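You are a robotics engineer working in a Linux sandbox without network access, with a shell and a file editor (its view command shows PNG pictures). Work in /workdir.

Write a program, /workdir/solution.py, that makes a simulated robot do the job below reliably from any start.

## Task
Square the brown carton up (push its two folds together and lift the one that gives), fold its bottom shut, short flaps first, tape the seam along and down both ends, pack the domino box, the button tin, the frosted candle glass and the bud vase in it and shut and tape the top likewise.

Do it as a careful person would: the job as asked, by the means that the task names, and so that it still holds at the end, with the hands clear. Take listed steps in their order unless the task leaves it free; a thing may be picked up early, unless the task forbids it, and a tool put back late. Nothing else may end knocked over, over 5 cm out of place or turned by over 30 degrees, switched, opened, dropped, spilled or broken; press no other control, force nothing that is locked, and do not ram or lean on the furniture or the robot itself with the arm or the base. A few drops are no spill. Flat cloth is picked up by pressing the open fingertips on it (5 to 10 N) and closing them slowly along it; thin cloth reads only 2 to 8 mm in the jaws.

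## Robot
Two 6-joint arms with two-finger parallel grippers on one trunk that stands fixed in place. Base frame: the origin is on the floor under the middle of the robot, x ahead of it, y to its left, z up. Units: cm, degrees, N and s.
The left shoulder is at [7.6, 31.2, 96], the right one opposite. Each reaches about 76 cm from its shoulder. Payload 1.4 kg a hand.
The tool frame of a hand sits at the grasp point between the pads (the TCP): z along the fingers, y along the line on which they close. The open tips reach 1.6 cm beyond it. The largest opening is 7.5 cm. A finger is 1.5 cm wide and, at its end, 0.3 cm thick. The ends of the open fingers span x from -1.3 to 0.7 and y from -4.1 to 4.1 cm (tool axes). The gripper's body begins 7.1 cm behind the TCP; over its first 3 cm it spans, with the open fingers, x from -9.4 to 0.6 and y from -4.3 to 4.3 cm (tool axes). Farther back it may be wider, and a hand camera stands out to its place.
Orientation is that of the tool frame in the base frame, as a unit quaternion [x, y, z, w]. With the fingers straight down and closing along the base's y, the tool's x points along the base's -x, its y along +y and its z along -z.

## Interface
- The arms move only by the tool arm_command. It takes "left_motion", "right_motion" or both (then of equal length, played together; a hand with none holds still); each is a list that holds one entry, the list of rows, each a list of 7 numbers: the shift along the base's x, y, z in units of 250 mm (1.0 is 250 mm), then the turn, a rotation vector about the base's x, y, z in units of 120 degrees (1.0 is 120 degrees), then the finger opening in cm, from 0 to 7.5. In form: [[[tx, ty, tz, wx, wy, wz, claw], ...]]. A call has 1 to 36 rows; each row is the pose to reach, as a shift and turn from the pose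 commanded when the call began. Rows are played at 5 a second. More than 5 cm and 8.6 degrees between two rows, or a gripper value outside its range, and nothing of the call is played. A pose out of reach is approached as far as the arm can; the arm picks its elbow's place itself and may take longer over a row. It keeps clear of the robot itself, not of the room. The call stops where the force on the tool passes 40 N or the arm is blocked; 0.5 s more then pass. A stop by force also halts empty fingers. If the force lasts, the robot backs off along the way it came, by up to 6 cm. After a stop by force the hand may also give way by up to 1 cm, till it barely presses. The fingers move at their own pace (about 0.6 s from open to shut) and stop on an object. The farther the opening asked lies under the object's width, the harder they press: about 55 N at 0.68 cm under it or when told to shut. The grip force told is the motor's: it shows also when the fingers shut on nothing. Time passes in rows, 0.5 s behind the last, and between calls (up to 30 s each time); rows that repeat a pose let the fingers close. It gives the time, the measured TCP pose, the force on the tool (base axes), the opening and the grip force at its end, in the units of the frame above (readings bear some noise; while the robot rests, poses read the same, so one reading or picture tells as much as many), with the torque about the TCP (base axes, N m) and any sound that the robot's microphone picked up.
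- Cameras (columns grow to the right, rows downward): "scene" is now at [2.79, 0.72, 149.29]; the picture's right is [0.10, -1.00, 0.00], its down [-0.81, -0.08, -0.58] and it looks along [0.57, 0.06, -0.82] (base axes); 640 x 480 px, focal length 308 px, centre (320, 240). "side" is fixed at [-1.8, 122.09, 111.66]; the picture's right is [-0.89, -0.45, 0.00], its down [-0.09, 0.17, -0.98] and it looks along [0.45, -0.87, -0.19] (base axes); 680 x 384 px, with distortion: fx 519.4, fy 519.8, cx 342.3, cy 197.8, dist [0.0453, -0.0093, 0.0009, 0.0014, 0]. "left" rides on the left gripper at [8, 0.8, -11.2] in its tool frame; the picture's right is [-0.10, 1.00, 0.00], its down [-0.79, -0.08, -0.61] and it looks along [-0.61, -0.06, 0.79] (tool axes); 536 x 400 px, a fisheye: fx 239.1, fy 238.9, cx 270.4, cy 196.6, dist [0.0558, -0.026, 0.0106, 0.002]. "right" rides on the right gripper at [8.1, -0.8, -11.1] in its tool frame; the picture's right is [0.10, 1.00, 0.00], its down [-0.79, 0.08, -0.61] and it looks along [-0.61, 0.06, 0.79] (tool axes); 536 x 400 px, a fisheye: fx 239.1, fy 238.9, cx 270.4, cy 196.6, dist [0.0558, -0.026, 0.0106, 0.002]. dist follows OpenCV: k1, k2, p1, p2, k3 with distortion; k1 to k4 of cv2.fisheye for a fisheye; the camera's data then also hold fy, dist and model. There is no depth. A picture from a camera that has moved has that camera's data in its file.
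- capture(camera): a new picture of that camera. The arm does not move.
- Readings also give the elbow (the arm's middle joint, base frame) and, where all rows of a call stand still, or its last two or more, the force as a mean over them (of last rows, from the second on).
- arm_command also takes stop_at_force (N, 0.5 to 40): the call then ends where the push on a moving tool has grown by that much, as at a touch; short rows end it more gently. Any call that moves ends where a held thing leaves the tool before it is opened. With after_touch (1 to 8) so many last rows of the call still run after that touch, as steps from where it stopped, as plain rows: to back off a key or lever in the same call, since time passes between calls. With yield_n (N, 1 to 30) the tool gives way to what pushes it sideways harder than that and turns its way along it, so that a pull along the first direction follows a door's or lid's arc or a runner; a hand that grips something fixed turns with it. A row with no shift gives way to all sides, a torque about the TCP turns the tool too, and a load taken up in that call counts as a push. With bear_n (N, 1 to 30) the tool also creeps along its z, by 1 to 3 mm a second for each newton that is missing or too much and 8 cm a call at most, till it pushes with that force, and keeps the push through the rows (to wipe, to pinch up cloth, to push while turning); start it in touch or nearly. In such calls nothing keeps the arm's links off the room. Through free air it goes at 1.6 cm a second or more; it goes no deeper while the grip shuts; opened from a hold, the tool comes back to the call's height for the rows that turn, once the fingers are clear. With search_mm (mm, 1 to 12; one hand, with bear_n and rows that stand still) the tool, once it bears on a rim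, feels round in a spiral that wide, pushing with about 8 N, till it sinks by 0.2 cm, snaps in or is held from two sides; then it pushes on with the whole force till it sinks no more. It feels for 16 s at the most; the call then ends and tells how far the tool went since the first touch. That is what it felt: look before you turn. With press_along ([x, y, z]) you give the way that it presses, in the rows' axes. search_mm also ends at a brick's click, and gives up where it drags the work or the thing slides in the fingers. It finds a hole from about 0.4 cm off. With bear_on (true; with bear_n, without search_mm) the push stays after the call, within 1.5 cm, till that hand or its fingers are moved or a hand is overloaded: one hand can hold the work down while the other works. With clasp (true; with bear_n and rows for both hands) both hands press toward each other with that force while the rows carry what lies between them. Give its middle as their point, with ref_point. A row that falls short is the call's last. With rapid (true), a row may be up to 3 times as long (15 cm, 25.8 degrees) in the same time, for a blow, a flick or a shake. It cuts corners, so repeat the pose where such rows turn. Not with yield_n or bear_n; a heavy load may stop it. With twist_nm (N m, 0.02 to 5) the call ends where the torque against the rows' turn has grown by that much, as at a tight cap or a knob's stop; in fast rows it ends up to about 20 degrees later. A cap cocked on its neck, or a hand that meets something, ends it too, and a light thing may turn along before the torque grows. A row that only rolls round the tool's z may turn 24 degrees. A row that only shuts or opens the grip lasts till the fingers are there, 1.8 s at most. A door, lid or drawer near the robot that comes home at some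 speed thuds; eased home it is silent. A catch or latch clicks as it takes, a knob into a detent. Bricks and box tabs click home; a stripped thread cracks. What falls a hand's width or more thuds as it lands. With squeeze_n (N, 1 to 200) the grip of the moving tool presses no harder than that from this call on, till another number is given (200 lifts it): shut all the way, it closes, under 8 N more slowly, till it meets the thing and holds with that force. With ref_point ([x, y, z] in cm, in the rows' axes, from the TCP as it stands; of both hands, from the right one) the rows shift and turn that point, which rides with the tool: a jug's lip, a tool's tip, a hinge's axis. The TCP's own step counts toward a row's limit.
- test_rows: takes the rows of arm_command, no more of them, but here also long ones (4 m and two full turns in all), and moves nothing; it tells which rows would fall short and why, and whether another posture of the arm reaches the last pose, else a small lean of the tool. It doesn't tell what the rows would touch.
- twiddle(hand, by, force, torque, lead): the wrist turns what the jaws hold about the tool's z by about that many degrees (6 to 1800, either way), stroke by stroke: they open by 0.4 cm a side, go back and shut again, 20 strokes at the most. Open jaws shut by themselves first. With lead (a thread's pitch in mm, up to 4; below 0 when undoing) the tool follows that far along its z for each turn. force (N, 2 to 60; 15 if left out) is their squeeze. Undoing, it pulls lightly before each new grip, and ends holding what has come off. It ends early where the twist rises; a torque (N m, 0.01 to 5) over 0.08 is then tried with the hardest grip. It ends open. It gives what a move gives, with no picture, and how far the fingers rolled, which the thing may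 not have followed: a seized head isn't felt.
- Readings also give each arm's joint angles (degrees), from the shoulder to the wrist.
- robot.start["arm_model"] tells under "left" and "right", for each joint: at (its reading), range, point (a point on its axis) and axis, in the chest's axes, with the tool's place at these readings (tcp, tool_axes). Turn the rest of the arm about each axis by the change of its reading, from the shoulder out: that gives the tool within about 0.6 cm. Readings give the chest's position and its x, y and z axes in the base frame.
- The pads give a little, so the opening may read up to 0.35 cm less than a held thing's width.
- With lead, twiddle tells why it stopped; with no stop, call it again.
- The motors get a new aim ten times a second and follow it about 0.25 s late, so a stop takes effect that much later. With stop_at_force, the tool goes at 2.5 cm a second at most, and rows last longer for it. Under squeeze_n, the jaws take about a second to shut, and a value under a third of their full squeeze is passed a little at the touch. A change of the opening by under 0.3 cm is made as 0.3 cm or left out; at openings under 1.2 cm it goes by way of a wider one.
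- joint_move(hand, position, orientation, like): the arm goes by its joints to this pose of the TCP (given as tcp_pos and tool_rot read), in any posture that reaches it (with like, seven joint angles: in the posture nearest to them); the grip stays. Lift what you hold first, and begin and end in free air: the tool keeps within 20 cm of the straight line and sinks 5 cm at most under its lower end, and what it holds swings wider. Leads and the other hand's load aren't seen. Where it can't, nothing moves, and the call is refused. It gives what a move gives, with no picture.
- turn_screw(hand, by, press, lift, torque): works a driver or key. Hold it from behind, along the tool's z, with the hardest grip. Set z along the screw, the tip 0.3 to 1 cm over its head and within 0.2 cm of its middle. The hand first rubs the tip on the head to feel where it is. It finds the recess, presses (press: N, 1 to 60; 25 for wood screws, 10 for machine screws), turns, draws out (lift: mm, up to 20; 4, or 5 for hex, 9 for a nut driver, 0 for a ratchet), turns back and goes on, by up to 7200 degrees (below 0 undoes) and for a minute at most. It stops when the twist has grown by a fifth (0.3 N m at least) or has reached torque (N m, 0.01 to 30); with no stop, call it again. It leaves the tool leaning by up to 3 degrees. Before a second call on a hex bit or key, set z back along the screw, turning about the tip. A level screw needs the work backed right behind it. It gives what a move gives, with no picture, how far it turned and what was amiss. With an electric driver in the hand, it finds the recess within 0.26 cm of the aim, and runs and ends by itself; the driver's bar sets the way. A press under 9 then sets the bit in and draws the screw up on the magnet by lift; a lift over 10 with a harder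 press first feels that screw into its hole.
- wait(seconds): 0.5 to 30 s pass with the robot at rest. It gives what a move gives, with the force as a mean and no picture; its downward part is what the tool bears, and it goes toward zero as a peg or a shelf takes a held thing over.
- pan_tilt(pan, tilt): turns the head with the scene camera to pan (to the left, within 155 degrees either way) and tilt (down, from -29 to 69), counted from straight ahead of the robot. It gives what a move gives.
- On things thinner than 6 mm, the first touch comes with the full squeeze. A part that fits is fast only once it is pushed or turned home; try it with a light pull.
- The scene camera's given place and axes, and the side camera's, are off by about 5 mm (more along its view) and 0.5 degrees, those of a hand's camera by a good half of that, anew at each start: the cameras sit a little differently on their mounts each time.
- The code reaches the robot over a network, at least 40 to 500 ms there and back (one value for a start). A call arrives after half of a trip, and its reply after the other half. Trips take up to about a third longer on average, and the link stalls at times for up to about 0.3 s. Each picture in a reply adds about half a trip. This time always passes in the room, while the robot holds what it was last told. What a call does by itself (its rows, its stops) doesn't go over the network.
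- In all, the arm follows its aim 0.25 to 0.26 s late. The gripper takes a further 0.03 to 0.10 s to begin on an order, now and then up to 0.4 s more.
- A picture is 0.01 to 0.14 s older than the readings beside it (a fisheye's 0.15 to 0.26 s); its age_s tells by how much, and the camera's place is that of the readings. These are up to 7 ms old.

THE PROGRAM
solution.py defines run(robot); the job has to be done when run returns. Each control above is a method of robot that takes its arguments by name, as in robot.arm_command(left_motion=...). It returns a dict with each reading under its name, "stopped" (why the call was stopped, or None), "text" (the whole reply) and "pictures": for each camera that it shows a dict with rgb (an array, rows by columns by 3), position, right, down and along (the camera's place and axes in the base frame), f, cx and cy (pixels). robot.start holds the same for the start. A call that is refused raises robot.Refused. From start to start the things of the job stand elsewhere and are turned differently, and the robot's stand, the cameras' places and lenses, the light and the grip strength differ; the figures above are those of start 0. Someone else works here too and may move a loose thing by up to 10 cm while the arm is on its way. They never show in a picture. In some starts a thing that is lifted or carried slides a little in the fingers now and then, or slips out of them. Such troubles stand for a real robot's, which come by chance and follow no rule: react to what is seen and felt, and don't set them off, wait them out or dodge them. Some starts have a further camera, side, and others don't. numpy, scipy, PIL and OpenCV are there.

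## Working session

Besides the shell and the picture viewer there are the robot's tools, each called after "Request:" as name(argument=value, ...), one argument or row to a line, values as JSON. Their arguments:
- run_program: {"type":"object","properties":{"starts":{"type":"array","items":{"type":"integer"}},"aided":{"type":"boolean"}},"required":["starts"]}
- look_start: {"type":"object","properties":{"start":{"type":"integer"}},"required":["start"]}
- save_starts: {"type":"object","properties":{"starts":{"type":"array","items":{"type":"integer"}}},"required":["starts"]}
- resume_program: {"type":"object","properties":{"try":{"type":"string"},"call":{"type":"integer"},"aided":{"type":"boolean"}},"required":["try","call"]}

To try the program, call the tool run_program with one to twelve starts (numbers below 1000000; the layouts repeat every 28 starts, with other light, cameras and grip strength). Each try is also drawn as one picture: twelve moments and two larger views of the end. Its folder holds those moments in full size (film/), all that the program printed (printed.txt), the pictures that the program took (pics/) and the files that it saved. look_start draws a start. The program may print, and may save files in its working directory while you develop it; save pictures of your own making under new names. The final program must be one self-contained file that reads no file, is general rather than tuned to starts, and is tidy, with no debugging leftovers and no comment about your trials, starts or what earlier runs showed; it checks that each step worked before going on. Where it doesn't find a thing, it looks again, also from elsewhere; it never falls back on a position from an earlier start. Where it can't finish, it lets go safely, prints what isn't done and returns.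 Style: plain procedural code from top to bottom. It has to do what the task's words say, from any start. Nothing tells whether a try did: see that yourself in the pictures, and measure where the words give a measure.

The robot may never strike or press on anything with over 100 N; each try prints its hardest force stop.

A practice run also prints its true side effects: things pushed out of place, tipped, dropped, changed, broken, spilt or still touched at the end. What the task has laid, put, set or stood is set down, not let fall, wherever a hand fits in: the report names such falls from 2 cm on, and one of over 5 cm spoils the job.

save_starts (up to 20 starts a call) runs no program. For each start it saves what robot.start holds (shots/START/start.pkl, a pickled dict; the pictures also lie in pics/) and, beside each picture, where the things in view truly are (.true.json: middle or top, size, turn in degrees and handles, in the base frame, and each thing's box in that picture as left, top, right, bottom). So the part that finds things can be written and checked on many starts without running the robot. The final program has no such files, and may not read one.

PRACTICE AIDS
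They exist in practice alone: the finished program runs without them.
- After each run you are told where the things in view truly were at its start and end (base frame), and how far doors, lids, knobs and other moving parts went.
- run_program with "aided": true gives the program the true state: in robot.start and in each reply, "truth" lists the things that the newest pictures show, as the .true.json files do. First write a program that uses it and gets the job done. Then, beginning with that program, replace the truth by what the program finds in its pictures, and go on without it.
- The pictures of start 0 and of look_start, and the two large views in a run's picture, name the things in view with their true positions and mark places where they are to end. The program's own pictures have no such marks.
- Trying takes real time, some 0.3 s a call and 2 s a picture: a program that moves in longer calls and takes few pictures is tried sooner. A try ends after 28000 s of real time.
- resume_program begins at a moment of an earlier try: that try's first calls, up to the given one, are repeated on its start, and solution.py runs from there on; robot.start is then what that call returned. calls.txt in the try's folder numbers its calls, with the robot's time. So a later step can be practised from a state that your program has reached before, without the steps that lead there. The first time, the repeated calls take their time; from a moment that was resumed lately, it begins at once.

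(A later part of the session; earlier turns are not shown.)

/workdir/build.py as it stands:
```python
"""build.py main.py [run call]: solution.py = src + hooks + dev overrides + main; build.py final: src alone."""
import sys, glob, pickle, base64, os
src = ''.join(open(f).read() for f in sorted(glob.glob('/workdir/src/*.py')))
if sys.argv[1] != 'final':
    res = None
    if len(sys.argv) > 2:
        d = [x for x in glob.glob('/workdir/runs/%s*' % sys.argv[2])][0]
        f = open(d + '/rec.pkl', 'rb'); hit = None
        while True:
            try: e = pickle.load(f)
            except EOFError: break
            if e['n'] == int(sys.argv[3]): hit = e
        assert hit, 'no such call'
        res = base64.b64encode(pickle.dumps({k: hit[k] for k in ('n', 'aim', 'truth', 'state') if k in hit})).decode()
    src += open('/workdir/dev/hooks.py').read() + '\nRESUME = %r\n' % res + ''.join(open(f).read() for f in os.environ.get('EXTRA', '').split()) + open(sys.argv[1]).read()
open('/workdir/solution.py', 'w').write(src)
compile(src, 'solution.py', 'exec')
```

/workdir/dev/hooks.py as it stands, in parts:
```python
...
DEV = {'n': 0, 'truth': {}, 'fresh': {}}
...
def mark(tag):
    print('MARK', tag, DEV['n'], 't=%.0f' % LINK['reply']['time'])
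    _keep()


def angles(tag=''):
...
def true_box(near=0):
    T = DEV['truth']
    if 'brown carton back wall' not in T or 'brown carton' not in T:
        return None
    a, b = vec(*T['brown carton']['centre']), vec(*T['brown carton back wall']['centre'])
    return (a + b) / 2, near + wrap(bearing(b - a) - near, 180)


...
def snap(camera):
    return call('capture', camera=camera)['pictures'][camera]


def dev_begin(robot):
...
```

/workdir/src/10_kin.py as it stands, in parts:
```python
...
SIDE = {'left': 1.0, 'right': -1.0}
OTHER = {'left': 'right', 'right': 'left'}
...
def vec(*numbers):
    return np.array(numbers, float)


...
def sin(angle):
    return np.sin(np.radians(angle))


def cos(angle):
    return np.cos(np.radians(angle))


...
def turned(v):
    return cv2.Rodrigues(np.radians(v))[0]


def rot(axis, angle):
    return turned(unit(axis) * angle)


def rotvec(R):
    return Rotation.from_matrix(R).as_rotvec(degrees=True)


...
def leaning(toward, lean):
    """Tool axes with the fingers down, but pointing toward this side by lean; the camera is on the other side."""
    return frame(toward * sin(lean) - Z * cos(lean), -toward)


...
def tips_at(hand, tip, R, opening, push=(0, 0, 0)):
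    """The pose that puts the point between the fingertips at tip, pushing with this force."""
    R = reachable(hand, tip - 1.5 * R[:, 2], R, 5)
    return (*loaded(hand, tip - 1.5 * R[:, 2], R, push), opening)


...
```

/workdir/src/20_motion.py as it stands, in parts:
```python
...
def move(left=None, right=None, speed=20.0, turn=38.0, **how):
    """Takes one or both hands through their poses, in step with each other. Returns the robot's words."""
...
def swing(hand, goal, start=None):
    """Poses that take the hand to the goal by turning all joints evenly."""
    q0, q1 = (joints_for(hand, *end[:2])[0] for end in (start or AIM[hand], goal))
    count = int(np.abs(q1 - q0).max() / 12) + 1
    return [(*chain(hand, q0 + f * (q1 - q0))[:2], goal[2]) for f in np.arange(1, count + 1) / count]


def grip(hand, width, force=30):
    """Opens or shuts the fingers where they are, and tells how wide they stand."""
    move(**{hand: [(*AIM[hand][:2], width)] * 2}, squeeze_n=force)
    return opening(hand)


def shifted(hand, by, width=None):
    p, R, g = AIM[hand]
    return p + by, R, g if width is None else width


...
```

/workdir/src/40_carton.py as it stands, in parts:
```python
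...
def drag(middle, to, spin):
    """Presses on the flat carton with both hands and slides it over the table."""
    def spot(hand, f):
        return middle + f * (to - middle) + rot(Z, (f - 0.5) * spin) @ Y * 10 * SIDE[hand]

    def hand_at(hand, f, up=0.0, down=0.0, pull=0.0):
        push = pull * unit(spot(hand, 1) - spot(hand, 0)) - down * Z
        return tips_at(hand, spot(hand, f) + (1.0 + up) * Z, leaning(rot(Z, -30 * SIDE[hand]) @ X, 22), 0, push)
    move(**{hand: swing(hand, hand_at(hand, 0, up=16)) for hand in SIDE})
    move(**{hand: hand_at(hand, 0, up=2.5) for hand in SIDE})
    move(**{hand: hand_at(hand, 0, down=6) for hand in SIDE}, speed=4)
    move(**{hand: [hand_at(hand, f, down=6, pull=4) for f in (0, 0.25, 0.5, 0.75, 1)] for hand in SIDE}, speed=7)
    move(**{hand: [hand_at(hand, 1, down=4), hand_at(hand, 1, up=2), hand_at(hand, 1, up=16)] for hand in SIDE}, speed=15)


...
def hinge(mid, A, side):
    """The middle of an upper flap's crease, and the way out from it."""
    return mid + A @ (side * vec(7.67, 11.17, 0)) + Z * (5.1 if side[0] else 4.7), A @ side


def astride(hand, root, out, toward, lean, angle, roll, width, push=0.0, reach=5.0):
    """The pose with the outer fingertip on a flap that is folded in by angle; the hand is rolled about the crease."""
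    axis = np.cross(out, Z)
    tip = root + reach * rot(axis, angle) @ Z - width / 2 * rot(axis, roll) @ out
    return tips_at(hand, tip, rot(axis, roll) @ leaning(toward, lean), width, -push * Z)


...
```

```bash
cd /workdir; ./lg 088 '#6 '
```

```text
#6 t=11 | L [43.4 3 76.6] e[4.4 0.1 2.7] F[-3 -3 -7] g0.00 | R [43.8 -18.1 76.9] e[4.1 2.8 2.7] F[-1 -3 -9] g0.00 
#7 t=13 | L [44 2.7 92.3] e[0.9 0.5 -0.1] F[-2 0 1] g0.00 | R [44.2 -17.9 92.3] e[0.3 0.4 -0.1] F[-1 -1 1] g0.00 
[45.1 -7.1 74 ] -2.0
#8 t=15 | L [45.9 14.6 92.4] e[0 0.3 0 ] F[0 -1 0] g0.41 | R [44.3 -29.2 92.3] e[-0.1 -0.3 0 ] F[0 1 0] g1.29 
#9 t=17 | L [45.3 14.5 77.5] e[-0.6 0.2 -0.2] F[1 0 0] g0.41 | R [43.8 -28.9 77.7] e[-0.6 -0.1 0 ] F[1 0 0] g1.29 
#10 t=18 | L [46.1 14.3 75.7] e[0.2 0.1 0.8] F[0 -1 -3] g0.41 | R [44.5 -29 75.6] e[0.2 -0.2 0.7] F[0 1 -3] g1.29 
#11 t=20 | L [46 11.6 75.9] e[0.6 2.8 -0.4] F[0 -7 -3] g0.34 | R [44.6 -27.1 75.7] e[0.7 -3.7 -0.3] F[0 9 -4] g1.22 
#12 t=24 | L [46 8.2 75.8] e[0.6 3.5 0.1] F[0 -9 -5] g0.37 | R [44.4 -25.1 87.5] e[-0.1 -1.4 -0.7] F[0 3 1] g1.29 
 wall 52.1 bot 0 0 0 - top 0 0 0 - [45 -8.2 80.4] 86.9
span 37.3 34.0
#13 t=26 | L [46.1 5.1 75.8] e[0.8 3.1 0.5] F[0 -9 -6] g0.41 | R [44.4 -23.3 89.8] e[-0.2 -1 -0.5] F[1 2 0] g1.29 
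 wall 74.2 bot 0 0 0 - top 0 0 0 - [45.1 -8.9 81.7] 84.6
#14 t=27 | R [44.5 -22.5 89.7] e[-0.1 -0.3 2.2] F[0 2 -9] g1.33 
#15 t=30 | L [40.3 17.3 95.6] e[-0.2 0 -0.2] F[0 0 1] g0.41 
#16 t=33 | R [44.9 -9.6 86 ] e[0.2 1.3 2 ] F[0 -2 -5] g1.33 
 wall 135.0 bot 0 0 0 - top 0 0 0 - [45.3 -2.6 79.7] 87.8
#17 t=37 | R [44.5 -25.3 95.3] e[-0.1 0.3 -0.3] F[0 -1 1] g1.29 
 wall 75.5 bot 0 0 0 - top 0 0 0 - [45 -10.2 81.7] 88.5
MARK squared 18 t=37
#19 t=42 | R [30.9 -12.9 98.6] e[-0.1 -0.2 -0.1] F[3 2 -2] g7.45 
#20 t=45 | R [36 -12.1 92.4] e[-0.2 -0.3 -0.5] F[0 0 0] g7.45 
 wall 75.5 bot 0 0 0 0 top 0 0 0 - [45.4 -10.1 82 ] -85.4
#21 t=48 | R [37.1 -11.9 94.6] e[1 -0.1 1.6] F[2 3 -4] g0.34 
 wall 70.8 bot 0 -30 0 0 top 5 0 0 - [47 -9.4 82.2] -75.4
#22 t=52 | R [48.9 -3.5 99.9] e[-0.2 0 0.2] F[0 0 0] g0.31 
 wall 69.0 bot 0 -9 0 0 top 1 0 -1 - [41.6 -0.2 87.3] -19.4
#23 t=54 | R [49.2 -3.4 98.5] e[-0.7 0.1 2.1] F[2 2 -5] g0.31 
 wall 69.6 bot 0 -3 0 0 top 1 3 -1 - [41.5 -0.1 86.7] -19.0
MARK stood 24 t=54
#25 t=57 | L [42.3 9.4 104.3] e[-0.2 -0.3 -0.1] F[1 1 0] g7.51 
#26 t=58 | L [42.3 9.8 97.2] e[-0.2 0.2 -0.2] F[0 0 0] g7.51 
#27 t=60 | L [42.2 8.1 97.1] e[-0.2 0.4 -0.3] F[0 0 0] g2.01 
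#28 t=61 | L [42.2 8.3 97.1] e[-0.3 0.6 -0.3] F[0 -1 0] g0.27 
0.3
 wall 90.1 bot 0 0 2 0 top 1 4 -1 - [41.6 -2.6 86.9] 1.1
#29 t=63 | R [49.7 -3.4 98.6] e[-0.2 0.1 2.2] F[1 2 -5] g3.98 
#30 t=67 | R [40 -29.9 103.9] e[0 0.1 -0.1] F[0 0 1] g7.48 
 wall 90.1 bot 0 -6 2 0 top 1 2 -1 - [41.6 -2.8 86.9] 1.1
MARK pinched 30 t=67
#31 t=70 | L [42.6 2.8 95.5] e[0.1 -0.5 0 ] F[0 1 0] g0.27 
 wall 92.9 bot 0 -6 46 0 top 1 2 -1 - [42 -4.5 86.8] 2.2
#32 t=71 | L [42.3 2.5 94.4] e[0.2 0.2 1 ] F[0 0 -2] g1.50 
 wall 88.7 bot 0 -6 41 0 top 1 2 -1 - [42.2 -5.7 86.6] -2.2
#33 t=72 | L [41.9 2.3 93 ] e[0.1 0.8 0.6] F[0 -2 -2] g3.03 
 wall 85.0 bot -1 -6 37 0 top 1 2 -1 - [42.1 -6.3 86.6] -6.0
#34 t=73 | L [41.9 1.5 93 ] e[0.4 0.5 1.3] F[1 -1 -4] g4.05 
 wall 83.3 bot -1 -6 29 0 top 1 2 -1 - [42 -7 86.6] -7.9
#35 t=74 | L [42 1.8 93.2] e[0.9 0.9 2.5] F[2 -2 -7] g4.56 
 wall 82.6 bot -1 -6 28 0 top 1 1 -1 - [41.2 -6.7 87.3] -13.6
#36 t=75 | L [42.4 2.2 93.4] e[1.9 0.6 4.3] F[4 -4 -12] g4.56 
 wall 81.1 bot -3 -6 34 0 top 1 1 -1 - [40 -6.3 88.3] -23.1
#37 t=77 | L [42.5 1.6 104 ] e[0.1 -0.2 0 ] F[0 0 0] g5.47 
 wall 78.9 bot -1 -6 20 0 top 0 - -1 0 [39 -7.2 86.6] -32.8
#38 t=79 | L [36 25.1 103.8] e[0 0.1 -0.2] F[0 0 1] g7.45 
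MARK first 39 t=79
#40 t=81 | R [35.3 -16.6 104.3] e[-0.1 0.5 0 ] F[1 -1 0] g7.48 
#41 t=82 | R [35.1 -17 97.3] e[-0.3 0.1 0 ] F[1 0 -1] g7.48 
#42 t=85 | R [35.5 -16.9 97.5] e[0.1 0.2 0.1] F[0 0 0] g2.01 
#43 t=87 | R [35.5 -16.9 97.5] e[0.1 0.2 0.1] F[0 0 0] g0.27 
 wall 78.3 bot -2 -6 20 1 top 0 1 - 0 [37.1 -6.3 86.5] -21.4
#44 t=90 | R [37.2 -12.9 95.4] e[0.4 0.3 -0.1] F[-1 -1 1] g0.27 
 wall 83.8 bot -2 -6 20 47 top 0 1 - 0 [37.5 -6.5 86.6] -11.2
#45 t=90 | R [37.6 -12.1 94.6] e[0.7 0 0.9] F[-1 -1 -2] g1.50 
 wall 83.5 bot -2 -6 20 42 top 0 1 - 0 [37.8 -5 86.5] -9.7
#46 t=92 | R [37.6 -11.6 93.9] e[0.3 -0.6 1.1] F[0 0 -3] g3.03 
 wall 82.6 bot -2 -6 20 39 top 0 1 - 0 [37.8 -4.8 86.5] -10.5
#47 t=93 | R [37.1 -11.5 93 ] e[-0.2 -1 0.8] F[1 1 -2] g4.05 
 wall 78.4 bot -2 -6 20 28 top 0 1 - 0 [38 -4 86.5] -15.0
#48 t=94 | R [37 -11.1 93 ] e[-0.1 -0.7 1.6] F[3 0 -7] g4.56 
 wall 78.4 bot -2 -6 20 26 top 0 1 - 5 [35.7 -3.4 86.3] -1.5
#49 t=95 | R [36.9 -12.6 93.1] e[0.4 -1.6 3.1] F[6 2 -14] g4.59 
 wall 80.8 bot -1 -6 20 29 top 0 0 - 14 [34.4 -4.8 86.7] 7.9
#50 t=97 | R [37.7 -11.9 103.8] e[0.1 -0.2 -0.1] F[-1 1 1] g5.54 
 wall 80.9 bot -1 -6 20 18 top - 0 - 1 [34 -3.1 86.3] 10.1
MARK second 51 t=97
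```

```bash
cd /workdir
python - <<'E'
s=open('/workdir/src/40_carton.py').read()
a=s.index('def astride')
s=s[:a]+'''def astride(hand, root, out, toward, lean, width, up=5.0, roll=0.0, push=(0, 0, 0)):
    """The pose with a finger on either side of a standing flap, rolled inward about its crease."""
    Q = rot(np.cross(out, Z), roll)
    return tips_at(hand, root + up * Q[:, 2], Q @ leaning(toward, lean), width, push)


def facing(hand, root, out, inward, up, lean, sideways=0.0, down=0.0, width=4.0):
    """The pose of a hand that comes from outside a wall, with its fingertips so far inward and up from the crease."""
    return tips_at(hand, root - inward * out + up * Z, leaning(-out, lean), width, -sideways * out - down * Z)


def on_flap(hand, root, out, angle, lean, force, width=4.0):
    """The pose with the fingertips on a flap that is folded in by angle."""
    c, s = cos(angle), sin(angle)
    return facing(hand, root, out, 5.5 * s - 0.5 * c, 5.5 * c + 0.5 * s, lean, force * c, force * s, width)


def fold_first(mid):
    """With the right hand still on the far flap: sets the walls square, and folds the left flap, which keeps them so."""
    root, out = hinge(mid, np.eye(3), Y)
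    flap = ('left', root + 1.5 * X, out, X, 44)
    ajar = ('left', root + 1.5 * X + 2 * out, out, X, 44, 7.5)
    move(left=swing('left', astride(*ajar, up=12)))
    move(left=astride(*ajar), speed=10)
    move(left=[astride(*flap, 4), astride(*flap, 2)], speed=4)
    grip('left', 0, 40); angles()
    move(left=[astride(*flap, 0, roll=roll) for roll in (13, 26, 38, 48)], speed=6, turn=25); angles()
    move(left=[astride(*flap, 0, roll=22), astride(*flap, 4, roll=20), astride(*flap, 4, up=12, roll=10)], speed=8); angles()
    move(left=[facing('left', root + 3.5 * X, out, 0, 11, 45, width=0), facing('left', root + 3.5 * X, out, 0.7, 6, 45, width=0)])
    move(left=facing('left', root + 6.8 * X, out, 1.0, 5.8, 45, width=0), speed=5); angles()
    steps = ((30, 45, 2, 6.7), (45, 45, 3, 6.4), (60, 42, 4, 5.8), (75, 40, 4, 5), (92, 38, 4, 4), (110, 33, 4, 3))
    for angle, lean, force, far in steps:
        move(left=on_flap('left', root + far * X, out, angle, lean, force, 0), speed=5); angles()
    move(left=[on_flap('left', root + 3 * X, out, 60, 40, 0, 0), facing('left', root, out, -3, 10, 45)], speed=12); angles()


def backstop(hand, root, out):
    """Poses that back a wall from outside: above it, beside it, and on it with a given force."""
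    def on(force):
        return facing(hand, root, out, -0.5, -1.2, 42, force, width=6)
    return facing(hand, root, out, -4.5, 11, 42, width=6), facing(hand, root, out, -3, -1.2, 42, width=6), on


def fold(hand, root, out, back):
    """Pushes a flap over with one hand while the other keeps the carton from sliding."""
    other, (above, beside, on) = OTHER[hand], back
    move(**{hand: swing(hand, facing(hand, root, out, -6, 11, 25)), other: swing(other, above)})
    move(**{hand: facing(hand, root, out, -5.5, 5.4, 20), other: beside})
    steps = ((-2.2, 5, 18, 1, 0), (-1, 5, 18, 5, 1), (0.5, 5, 18, 7, 2), (2, 5, 20, 7, 3), (3.5, 4, 28, 6, 5),
             (4.8, 2.5, 35, 3, 7), (5.3, 0.3, 38, 0, 8))
    for step in steps:
        move(**{hand: facing(hand, root, out, *step), other: on(max(0.5, step[3] - 1))}, speed=5); angles()
    move(**{hand: [on_flap(hand, root, out, 50, 45, 0), facing(hand, root, out, -2, 11, 45)], other: [beside, above]}, speed=12)
    angles()


def crease_down(mid, A, left_too):
    """Bends the short flaps far down, so that they stay nearly level."""
    flaps = {hand: (hand, *hinge(mid, A, SIDE[hand] * Y)) for hand in SIDE}
    move(**{hand: swing(hand, facing(*flaps[hand], 1, 10, 40)) for hand in SIDE})
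    steps = ((35, 42, 0), (60, 40, 1), (80, 38, 3), (97, 36, 4), (115, 30, 4), (135, 22, 4), (152, 15, 4))
    move(right=[on_flap(*flaps['right'], *step) for step in steps],
         left=[on_flap(*flaps['left'], *step) for step in (steps if left_too else steps[:4])], speed=6); angles()
    steps = ((110, 30, 0), (80, 36, 0), (40, 40, 0))
    move(right=[on_flap(*flaps['right'], *step) for step in steps] + [facing(*flaps['right'], -4, 12, 40)],
         left=[on_flap(*flaps['left'], *step) for step in (steps if left_too else steps[1:2] + steps[1:])] + [facing(*flaps['left'], -4, 12, 40)], speed=12); angles()


def turn_carton(mid, A, to, B):
    """Pinches the far long flap with the left hand, and slides and turns the carton over the table."""
    def pinch(f, width, up=5.0):
        Q = turned(f * rotvec(B @ A.T)) @ A
        root, out = hinge(mid + f * (to - mid), Q, X)
        return astride('left', root + 6.5 * Q[:, 1], out, -Q[:, 1], 48, width, up)
    move(left=swing('left', pinch(0, 7, 11)))
    move(left=pinch(0, 7, 4), speed=8)
    grip('left', 0, 40); angles()
    move(left=[pinch(f, 0, 4.2) for f in (0.25, 0.5, 0.75, 1)], speed=8, turn=25); angles()
    grip('left', 5); angles()
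    move(left=pinch(1, 5, 12), speed=10)


def hold_short(mid, A):
    """Poses for the left hand astride its long flap: the inner finger keeps the near short flap down,
    and the outer one backs the wall."""
    root, out = hinge(mid, A, X)

    def at(gap, up, push=(0, 0, 0)):
        return astride('left', root + 7.2 * A[:, 1] + (gap - 2.3) * out, out, -A[:, 1], 50, 5, up, push=push)
    return at(2.0, 11), at(1.5, 3), lambda force: at(0, -0.5, -force * out - 8 * Z)
'''
s=s.replace('down=6, pull=4','down=6, pull=5.5')
open('/workdir/src/40_carton.py','w').write(s)
E
cat > dev/main.py <<'E'
def wall(n): return vec(*DEV['truth']['brown carton' + n]['centre'])
def box(near=0):
    snap('scene')
    mid, yaw = true_box(near)
    return mid, rot(Z, yaw)
def run(robot):
    dev_begin(robot)
    fold_first(vec(42, -3.5, 86.6))
    grip('right', 4)
    move(right=[shifted('right', vec(0, -5, 6)), (vec(40, -30, 104), leaning(X, 28), 7.5)], speed=12); angles()
    mark('first')
    mid, A = box()
    fold('right', *hinge(mid, A, -Y), backstop('left', *hinge(mid, A, Y)))
    mark('second')
    crease_down(*box(), True)
    mark('creased')
    mid, A = box()
    move(right=swing('right', (vec(34, -30, 104), leaning(X, 20), 7.5)))
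    turn_carton(mid, A, vec(43, 2, mid[2]), rot(Z, 78))
    mark('turned')
    mid, A = box(78)
    root, out = hinge(mid, A, -X)
    fold('right', root + 6 * A[:, 1], out, hold_short(mid, A))
    mark('long 1')
    mid, A = box(78)
    fold('left', *hinge(mid, A, X), backstop('right', *hinge(mid, A, -X)))
    box(); mark('long 2')
E
python build.py dev/main.py 088 24; head -3 runs/088*/calls.txt | cut -c1-100; sed -n 23,26p runs/088*/calls.txt | cut -c1-100
```

```text
1 1.6 s arm_command
2 1.6 s capture
3 5.5 s arm_command
23 54.0 s arm_command
24 54.1 s capture
25 56.7 s arm_command
26 58.1 s arm_command
```

Request:
resume_program(
  try="088_start30",
  call=24,
  aided=true,
)

```text
start 30: the program crashed; ended at 138 s after 46 calls; force stops 0; side effects: sold carton back is still touched; sold carton left bottom is still touched; sold carton back bottom is still touched; sold carton front bottom is still touched; picture: runs/089_start30/film.png
truly, at the start (base frame, cm): brown carton middle [45.9, 0.6, 74.2], turned -94.0 degrees; domino box middle [76.9, 38.0, 75.7], turned -177.0 degrees; brown carton inside top [41.4, 0.9, 81.8], turned -94.0 degrees; button tin middle [66.2, 24.9, 75.7], turned 152.0 degrees; frosted candle glass middle [71.4, -9.8, 77.2], turned 155.0 degrees; bud vase middle [73.3, -26.9, 77.6], turned -66.0 degrees; brown carton back bottom flap middle [35.9, -13.7, 75.1], turned to 0.0 degrees (shut 90.0, open 0.0); brown carton front bottom flap middle [37.0, 1.2, 74.2], turned to 0.0 degrees (shut 90.0, open 0.0); brown carton left bottom flap middle [37.6, 4.7, 74.8], turned to 0.0 degrees (shut 90.0, open 0.0); short shaker middle [42.5, 40.0, 76.7], turned -101.0 degrees; brown carton back wall middle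 [44.7, -14.4, 75.1], turned to 178.0 degrees (shut 90.0, open 0.0); brown carton left wall middle [46.1, 4.1, 74.8], turned to 2.0 degrees (shut 90.0, open 0.0); tall shaker middle [46.5, 26.0, 78.7], turned -81.0 degrees; brown carton back top flap middle [53.6, -15.0, 75.1], turned to 0.0 degrees (shut 90.0, open 0.0); brown carton front top flap middle [54.7, -0.1, 74.2], turned to 0.0 degrees (shut 90.0, open 0.0); brown carton left top flap middle [54.6, 3.4, 74.8], turned to 0.0 degrees (shut 90.0, open 0.0)
truly, at the end (base frame, cm): brown carton middle [38.8, -4.5, 86.8], turned -13.0 degrees; domino box middle [76.9, 38.0, 75.7], turned -177.0 degrees; brown carton inside top [40.5, 3.0, 91.2], turned -13.0 degrees; button tin middle [66.2, 24.9, 75.7], turned 152.0 degrees; frosted candle glass middle [71.4, -9.8, 77.2], turned 155.0 degrees; bud vase middle [73.3, -26.9, 77.6], turned -66.0 degrees; brown carton front bottom flap middle [39.0, -3.5, 95.5], turned to 13.8 degrees (shut 90.0, open 0.0); brown carton left bottom flap middle [32.7, 4.6, 89.0], turned to 129.4 degrees (shut 90.0, open 0.0); brown carton left wall middle [29.9, 5.4, 86.7], turned to 87.4 degrees (shut 90.0, open 0.0); brown carton back wall middle [42.8, 10.3, 86.6], turned to 92.6 degrees (shut 90.0, open 0.0); brown carton back bottom flap middle [42.8, 10.4, 95.5], turned to 0.1 degrees (shut 90.0, open 0.0); brown carton left top flap middle [29.8, 5.3, 78.2], turned to -0.6 degrees (shut 90.0, open 0.0); brown carton back top flap middle [42.8, 10.2, 77.8], turned to 1.4 degrees (shut 90.0, open 0.0); brown carton right bottom flap middle [48.1, 1.5, 91.7], turned to 84.9 degrees (shut 90.0, open 0.0); brown carton front top flap middle [38.8, -4.5, 77.9], turned to 0.6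 degrees (shut 90.0, open 0.0); tall shaker middle [46.5, 26.0, 78.7], turned -81.0 degrees
truly, parts that move: brown carton back bottom flap turns from 90 (shut) to 0 (open) degrees: 0 at the start, -29.6 to 0.3 on the way, 0.1 at the end; brown carton front bottom flap turns from 90 (shut) to 0 (open) degrees: 0 at the start, -3.3 to 13.8 on the way, 13.8 at the end; brown carton left bottom flap turns from 90 (shut) to 0 (open) degrees: 0 at the start, 0 to 158.3 on the way, 129.4 at the end; brown carton back wall turns from 90 (shut) to 0 (open) degrees: 178 at the start, 45 to 178 on the way, 92.6 at the end; brown carton left wall turns from 90 (shut) to 0 (open) degrees: 2 at the start, 2 to 135 on the way, 87.4 at the end; brown carton back top flap turns from 90 (shut) to 0 (open) degrees: 0 at the start, 0 to 7.6 on the way, 1.4 at the end; brown carton front top flap turns from 90 (shut) to 0 (open) degrees: 0 at the start, 0 to 5.2 on the way, 0.6 at the end; brown carton left top flap turns from 90 (shut) to 0 (open) degrees: 0 at the start, -0.6 to 0 on the way, -0.6 at the end
Traceback (most recent call last):
  File "solution.py", line 701, in run
    fold('right', root + 6 * A[:, 1], out, hold_short(mid, A))
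    ~~~~^^^^^^^^^^^^^^^^^^^^^^^^^^^^^^^^^^^^^^^^^^^^^^^^^^^^^^
  File "solution.py", line 450, in fold
    move(**{hand: facing(hand, root, out, *step), other: on(max(0.5, step[3] - 1))}, speed=5); angles()
    ~~~~^^^^^^^^^^^^^^^^^^^^^^^^^^^^^^^^^^^^^^^^^^^^^^^^^^^^^^^^^^^^^^^^^^^^^^^^^^^^^^^^^^^^^
  File "solution.py", line 625, in move
    return _move(*a, **kw)
  File "solution.py", line 258, in move
    raise Trouble('an arm was stopped on its way')
<run_path>.Trouble: an arm was stopped on its way
```

```bash
cd /workdir; ./lg 089 . 130 | sed -E 's/ top [-0-9 ]*\[/ [/'
```

```text
#25 t=57 | L [42.3 9.4 104.3] e[-0.1 -0.3 -0.1] F[1 1 0] g7.51 
#26 t=58 | L [42.3 9.8 97.2] e[-0.2 0.2 -0.1] F[1 0 0] g7.51 
#27 t=60 | L [42.3 8.1 97.2] e[-0.2 0.4 -0.2] F[0 -1 0] g2.01 
#28 t=61 | L [42.3 8.3 97.2] e[-0.2 0.6 -0.2] F[0 -1 0] g0.27 
 wall 90.1 bot 0 0 2 0 [41.7 -2.6 86.9] 1.1
#29 t=64 | L [42.4 4.1 95.3] e[0 0.9 -0.1] F[0 -2 1] g0.27 
 wall 92.5 bot 0 0 49 0 [41.8 -3 86.9] 3.0
#30 t=67 | L [42.5 5.3 104 ] e[0 0 -0.2] F[0 0 1] g3.94 
 wall 83.2 bot 0 -1 22 0 [41.8 -1.8 86.8] -5.6
#31 t=70 | L [45.2 8.5 98.5] e[-0.3 0.5 0.1] F[1 -2 -1] g0.00 
#32 t=72 | L [48.6 7.9 98.3] e[-0.2 0.2 0.1] F[0 -1 0] g0.00 
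 wall 83.2 bot 0 -1 24 0 [41.8 -1.8 86.8] -5.6
#33 t=73 | L [48.5 6.8 97.6] e[0 1 0.4] F[1 -3 -2] g0.00 
 wall 83.2 bot -1 -1 33 0 [41.8 -1.8 86.8] -6.0
#34 t=74 | L [48.5 5.8 97.1] e[0.5 1.3 1.2] F[1 -4 -4] g0.00 
 wall 83.4 bot -2 0 40 0 [42 -2 86.8] -6.0
#35 t=75 | L [48.4 5 96.3] e[1.2 1.2 2 ] F[0 -4 -6] g0.00 
 wall 84.0 bot -3 -1 49 0 [42.1 -2.1 86.8] -5.6
#36 t=76 | L [48.3 4.5 95.7] e[1.9 0.8 3 ] F[0 -4 -8] g0.00 
 wall 85.1 bot -3 -1 57 0 [42.1 -2.4 86.8] -4.9
#37 t=77 | L [47.9 3.9 94.3] e[2.6 -0.1 3.3] F[-1 -3 -7] g0.00 
 wall 86.9 bot -2 -2 75 0 [41.9 -2.5 86.7] -3.3
#38 t=78 | L [47.4 3.7 93.3] e[3.1 -1 3.9] F[-2 -2 -9] g0.00 
 wall 87.4 bot -2 -3 86 0 [41.5 -2.6 86.6] -2.6
#39 t=80 | L [42 12 102] e[0 0.3 -0.4] F[0 0 1] g4.01 
 wall 85.0 bot -2 -3 44 0 [41.6 -2.3 86.7] -4.5
#40 t=82 | R [50.2 -3.8 98.3] e[0.4 -0.3 1.9] F[0 2 -4] g3.98 
#41 t=86 | R [39.8 -29.9 103.9] e[-0.2 0.1 -0.1] F[0 0 0] g7.48 
 wall 84.9 bot -2 -6 44 0 [41.5 -2.3 86.6] -4.5
MARK first 41 t=86
#43 t=89 | L [42.6 14.4 103.5] e[-0.3 0.1 0 ] F[0 0 0] g5.98 | R [39.9 -20.1 103.5] e[-0.2 -0.1 -0.1] F[0 0 0] g3.98 
#44 t=91 | L [42.1 13.1 90.8] e[-0.6 0.3 -0.4] F[1 0 1] g5.98 | R [40.2 -19.3 98 ] e[0 0.1 -0.1] F[0 0 0] g3.98 
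#45 t=92 | L [42.2 10.4 90.8] e[-0.3 0.3 -0.5] F[0 0 1] g5.98 | R [40.8 -15.6 97.8] e[0.2 0 0 ] F[0 0 0] g3.98 
 wall 84.9 bot -2 -6 44 0 [41.5 -2.4 86.6] -4.5
#46 t=94 | L [42.2 10.2 90.9] e[-0.1 1.6 -1 ] F[0 -3 1] g5.98 | R [41.1 -13.8 97.8] e[0.1 -1.4 -0.1] F[0 3 0] g3.98 
 wall 84.9 bot -2 -6 44 12 [41.5 -2.5 86.7] -4.1
#47 t=95 | L [42.6 10 91.2] e[0.4 2.3 -1.1] F[-1 -5 0] g5.98 | R [41.1 -12.1 97.8] e[-0.1 -2.3 -0.1] F[0 4 -1] g3.98 
 wall 83.6 bot -3 -6 44 26 [41.8 -2.6 86.6] -3.7
#48 t=96 | L [42.6 10 91.2] e[0.4 2.3 -1.1] F[-1 -5 0] g5.98 | R [41.3 -11.2 97.3] e[0.1 -2.8 -0.3] F[0 5 -1] g3.98 
 wall 83.2 bot -3 -6 44 36 [41.9 -2.6 86.6] -3.7
#49 t=97 | L [42.5 10 91.2] e[0.3 1.8 -0.9] F[-1 -4 1] g5.98 | R [41.3 -10.2 96 ] e[0.6 -1.9 0 ] F[-1 5 -2] g4.01 
 wall 83.2 bot -3 -6 44 55 [41.8 -2.7 86.6] -4.1
#50 t=98 | L [42.1 10.3 91.1] e[-0.3 0.8 -0.5] F[0 -2 0] g5.98 | R [41.2 -9.8 95 ] e[1.2 -0.5 1.9] F[0 4 -7] g3.98 
 wall 83.6 bot -3 -10 44 67 [41.8 -2.6 86.6] -3.7
#51 t=100 | L [42.2 10.6 91 ] e[-0.3 0.5 -0.3] F[1 -1 0] g5.98 | R [40.9 -9.7 91.7] e[1.5 0.9 1.7] F[-1 0 -5] g3.98 
 wall 87.2 bot -1 -9 43 112 [42.1 -2.5 86.7] -2.2
#52 t=102 | L [42.9 14.6 103.4] e[0.1 0.2 0 ] F[0 -1 0] g5.98 | R [40.5 -16.4 103.1] e[0.1 0 -0.2] F[0 0 1] g3.98 
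 wall 87.3 bot -1 -9 43 56 [42 -2.5 86.6] -1.9
MARK second 52 t=102
#54 t=103 | L [42.1 8.3 102.5] e[-0.3 -0.2 0 ] F[0 1 0] g4.01 | R [41.4 -13.4 102.3] e[-0.3 0.3 -0.1] F[0 0 1] g3.98 
#55 t=107 | L [41.9 6.5 88 ] e[0.1 -1.8 0.7] F[1 3 -2] g4.01 | R [41.1 -11.6 87.9] e[0.1 1.6 0.5] F[1 -3 -2] g3.98 
 wall 87.4 bot -1 -9 158 162 [42.1 -2.7 86.6] -2.2
#56 t=111 | L [42.6 13.5 104.2] e[0 0 -0.2] F[0 0 1] g4.01 | R [41.4 -18.8 104.5] e[-0.1 -0.1 0.1] F[0 0 -1] g3.98 
 wall 87.4 bot -1 -9 94 95 [42.1 -2.7 86.6] -2.2
MARK creased 56 t=111
#58 t=114 | R [34.1 -29.9 103.9] e[0.1 0.1 -0.1] F[0 0 1] g7.48 
#59 t=116 | L [50.2 4.6 103.5] e[0.2 0 -0.2] F[-1 1 1] g7.00 
#60 t=118 | L [50 4.5 95.9] e[-0.1 -0.1 -0.8] F[0 1 2] g7.00 
#61 t=120 | L [50 4.5 95.9] e[0 -0.2 -0.8] F[0 2 2] g0.27 
 wall 87.4 bot -1 0 88 91 [42 -2.2 86.7] -4.9
#62 t=126 | L [36.5 11.2 96.4] e[-0.6 0.1 -0.5] F[2 0 0] g0.27 
 wall 87.4 bot -1 -3 83 89 [41.5 2.5 87.2] 74.5
#63 t=127 | L [36.7 11.5 96.5] e[-0.4 0.4 -0.4] F[1 -1 -1] g5.03 
 wall 87.4 bot -1 -5 83 89 [41.5 2.7 86.6] 76.1
#64 t=128 | L [37.2 11 104.7] e[0.1 -0.1 0 ] F[-1 0 0] g5.03 
MARK turned 64 t=128
#66 t=132 | L [35.4 12 103.9] e[0.1 0.1 0.2] F[0 0 -1] g5.03 | R [32.2 -9.9 103.8] e[-0.1 -0.2 -0.2] F[0 0 1] g3.98 
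#67 t=133 | L [34.7 11.8 95 ] e[-0.4 0.3 -0.7] F[0 0 1] g5.03 | R [32.4 -9.2 98.3] e[0 -0.1 -0.2] F[0 0 1] g3.98 
#68 t=135 | L [33.7 10.9 90.4] e[2.1 -1 2.1] F[-2 0 -3] g5.03 | R [33.5 -5.5 98.2] e[0 -0.2 -0.1] F[0 0 0] g3.98 
 wall 87.3 bot 0 -5 130 85 [40.7 2.7 86.6] 74.9
#69 t=137 | L [33.4 10 90.5] e[2 -0.1 1.7] F[-2 -2 -3] g5.07 | R [33.9 -3.6 98.2] e[-0.7 -1.8 -0.5] F[1 3 0] g3.98 
 wall 87.4 bot 11 0 130 85 [40.8 2.9 86.7] 74.9
#70 t=138 | L [33.4 9.9 90.5] e[2.1 0.9 1.4] F[-3 -4 -3] g5.07 | R [34 -3.2 98.2] e[-1.3 -3.9 -0.6] F[2 5 -2] g3.98 ['right hand o
```

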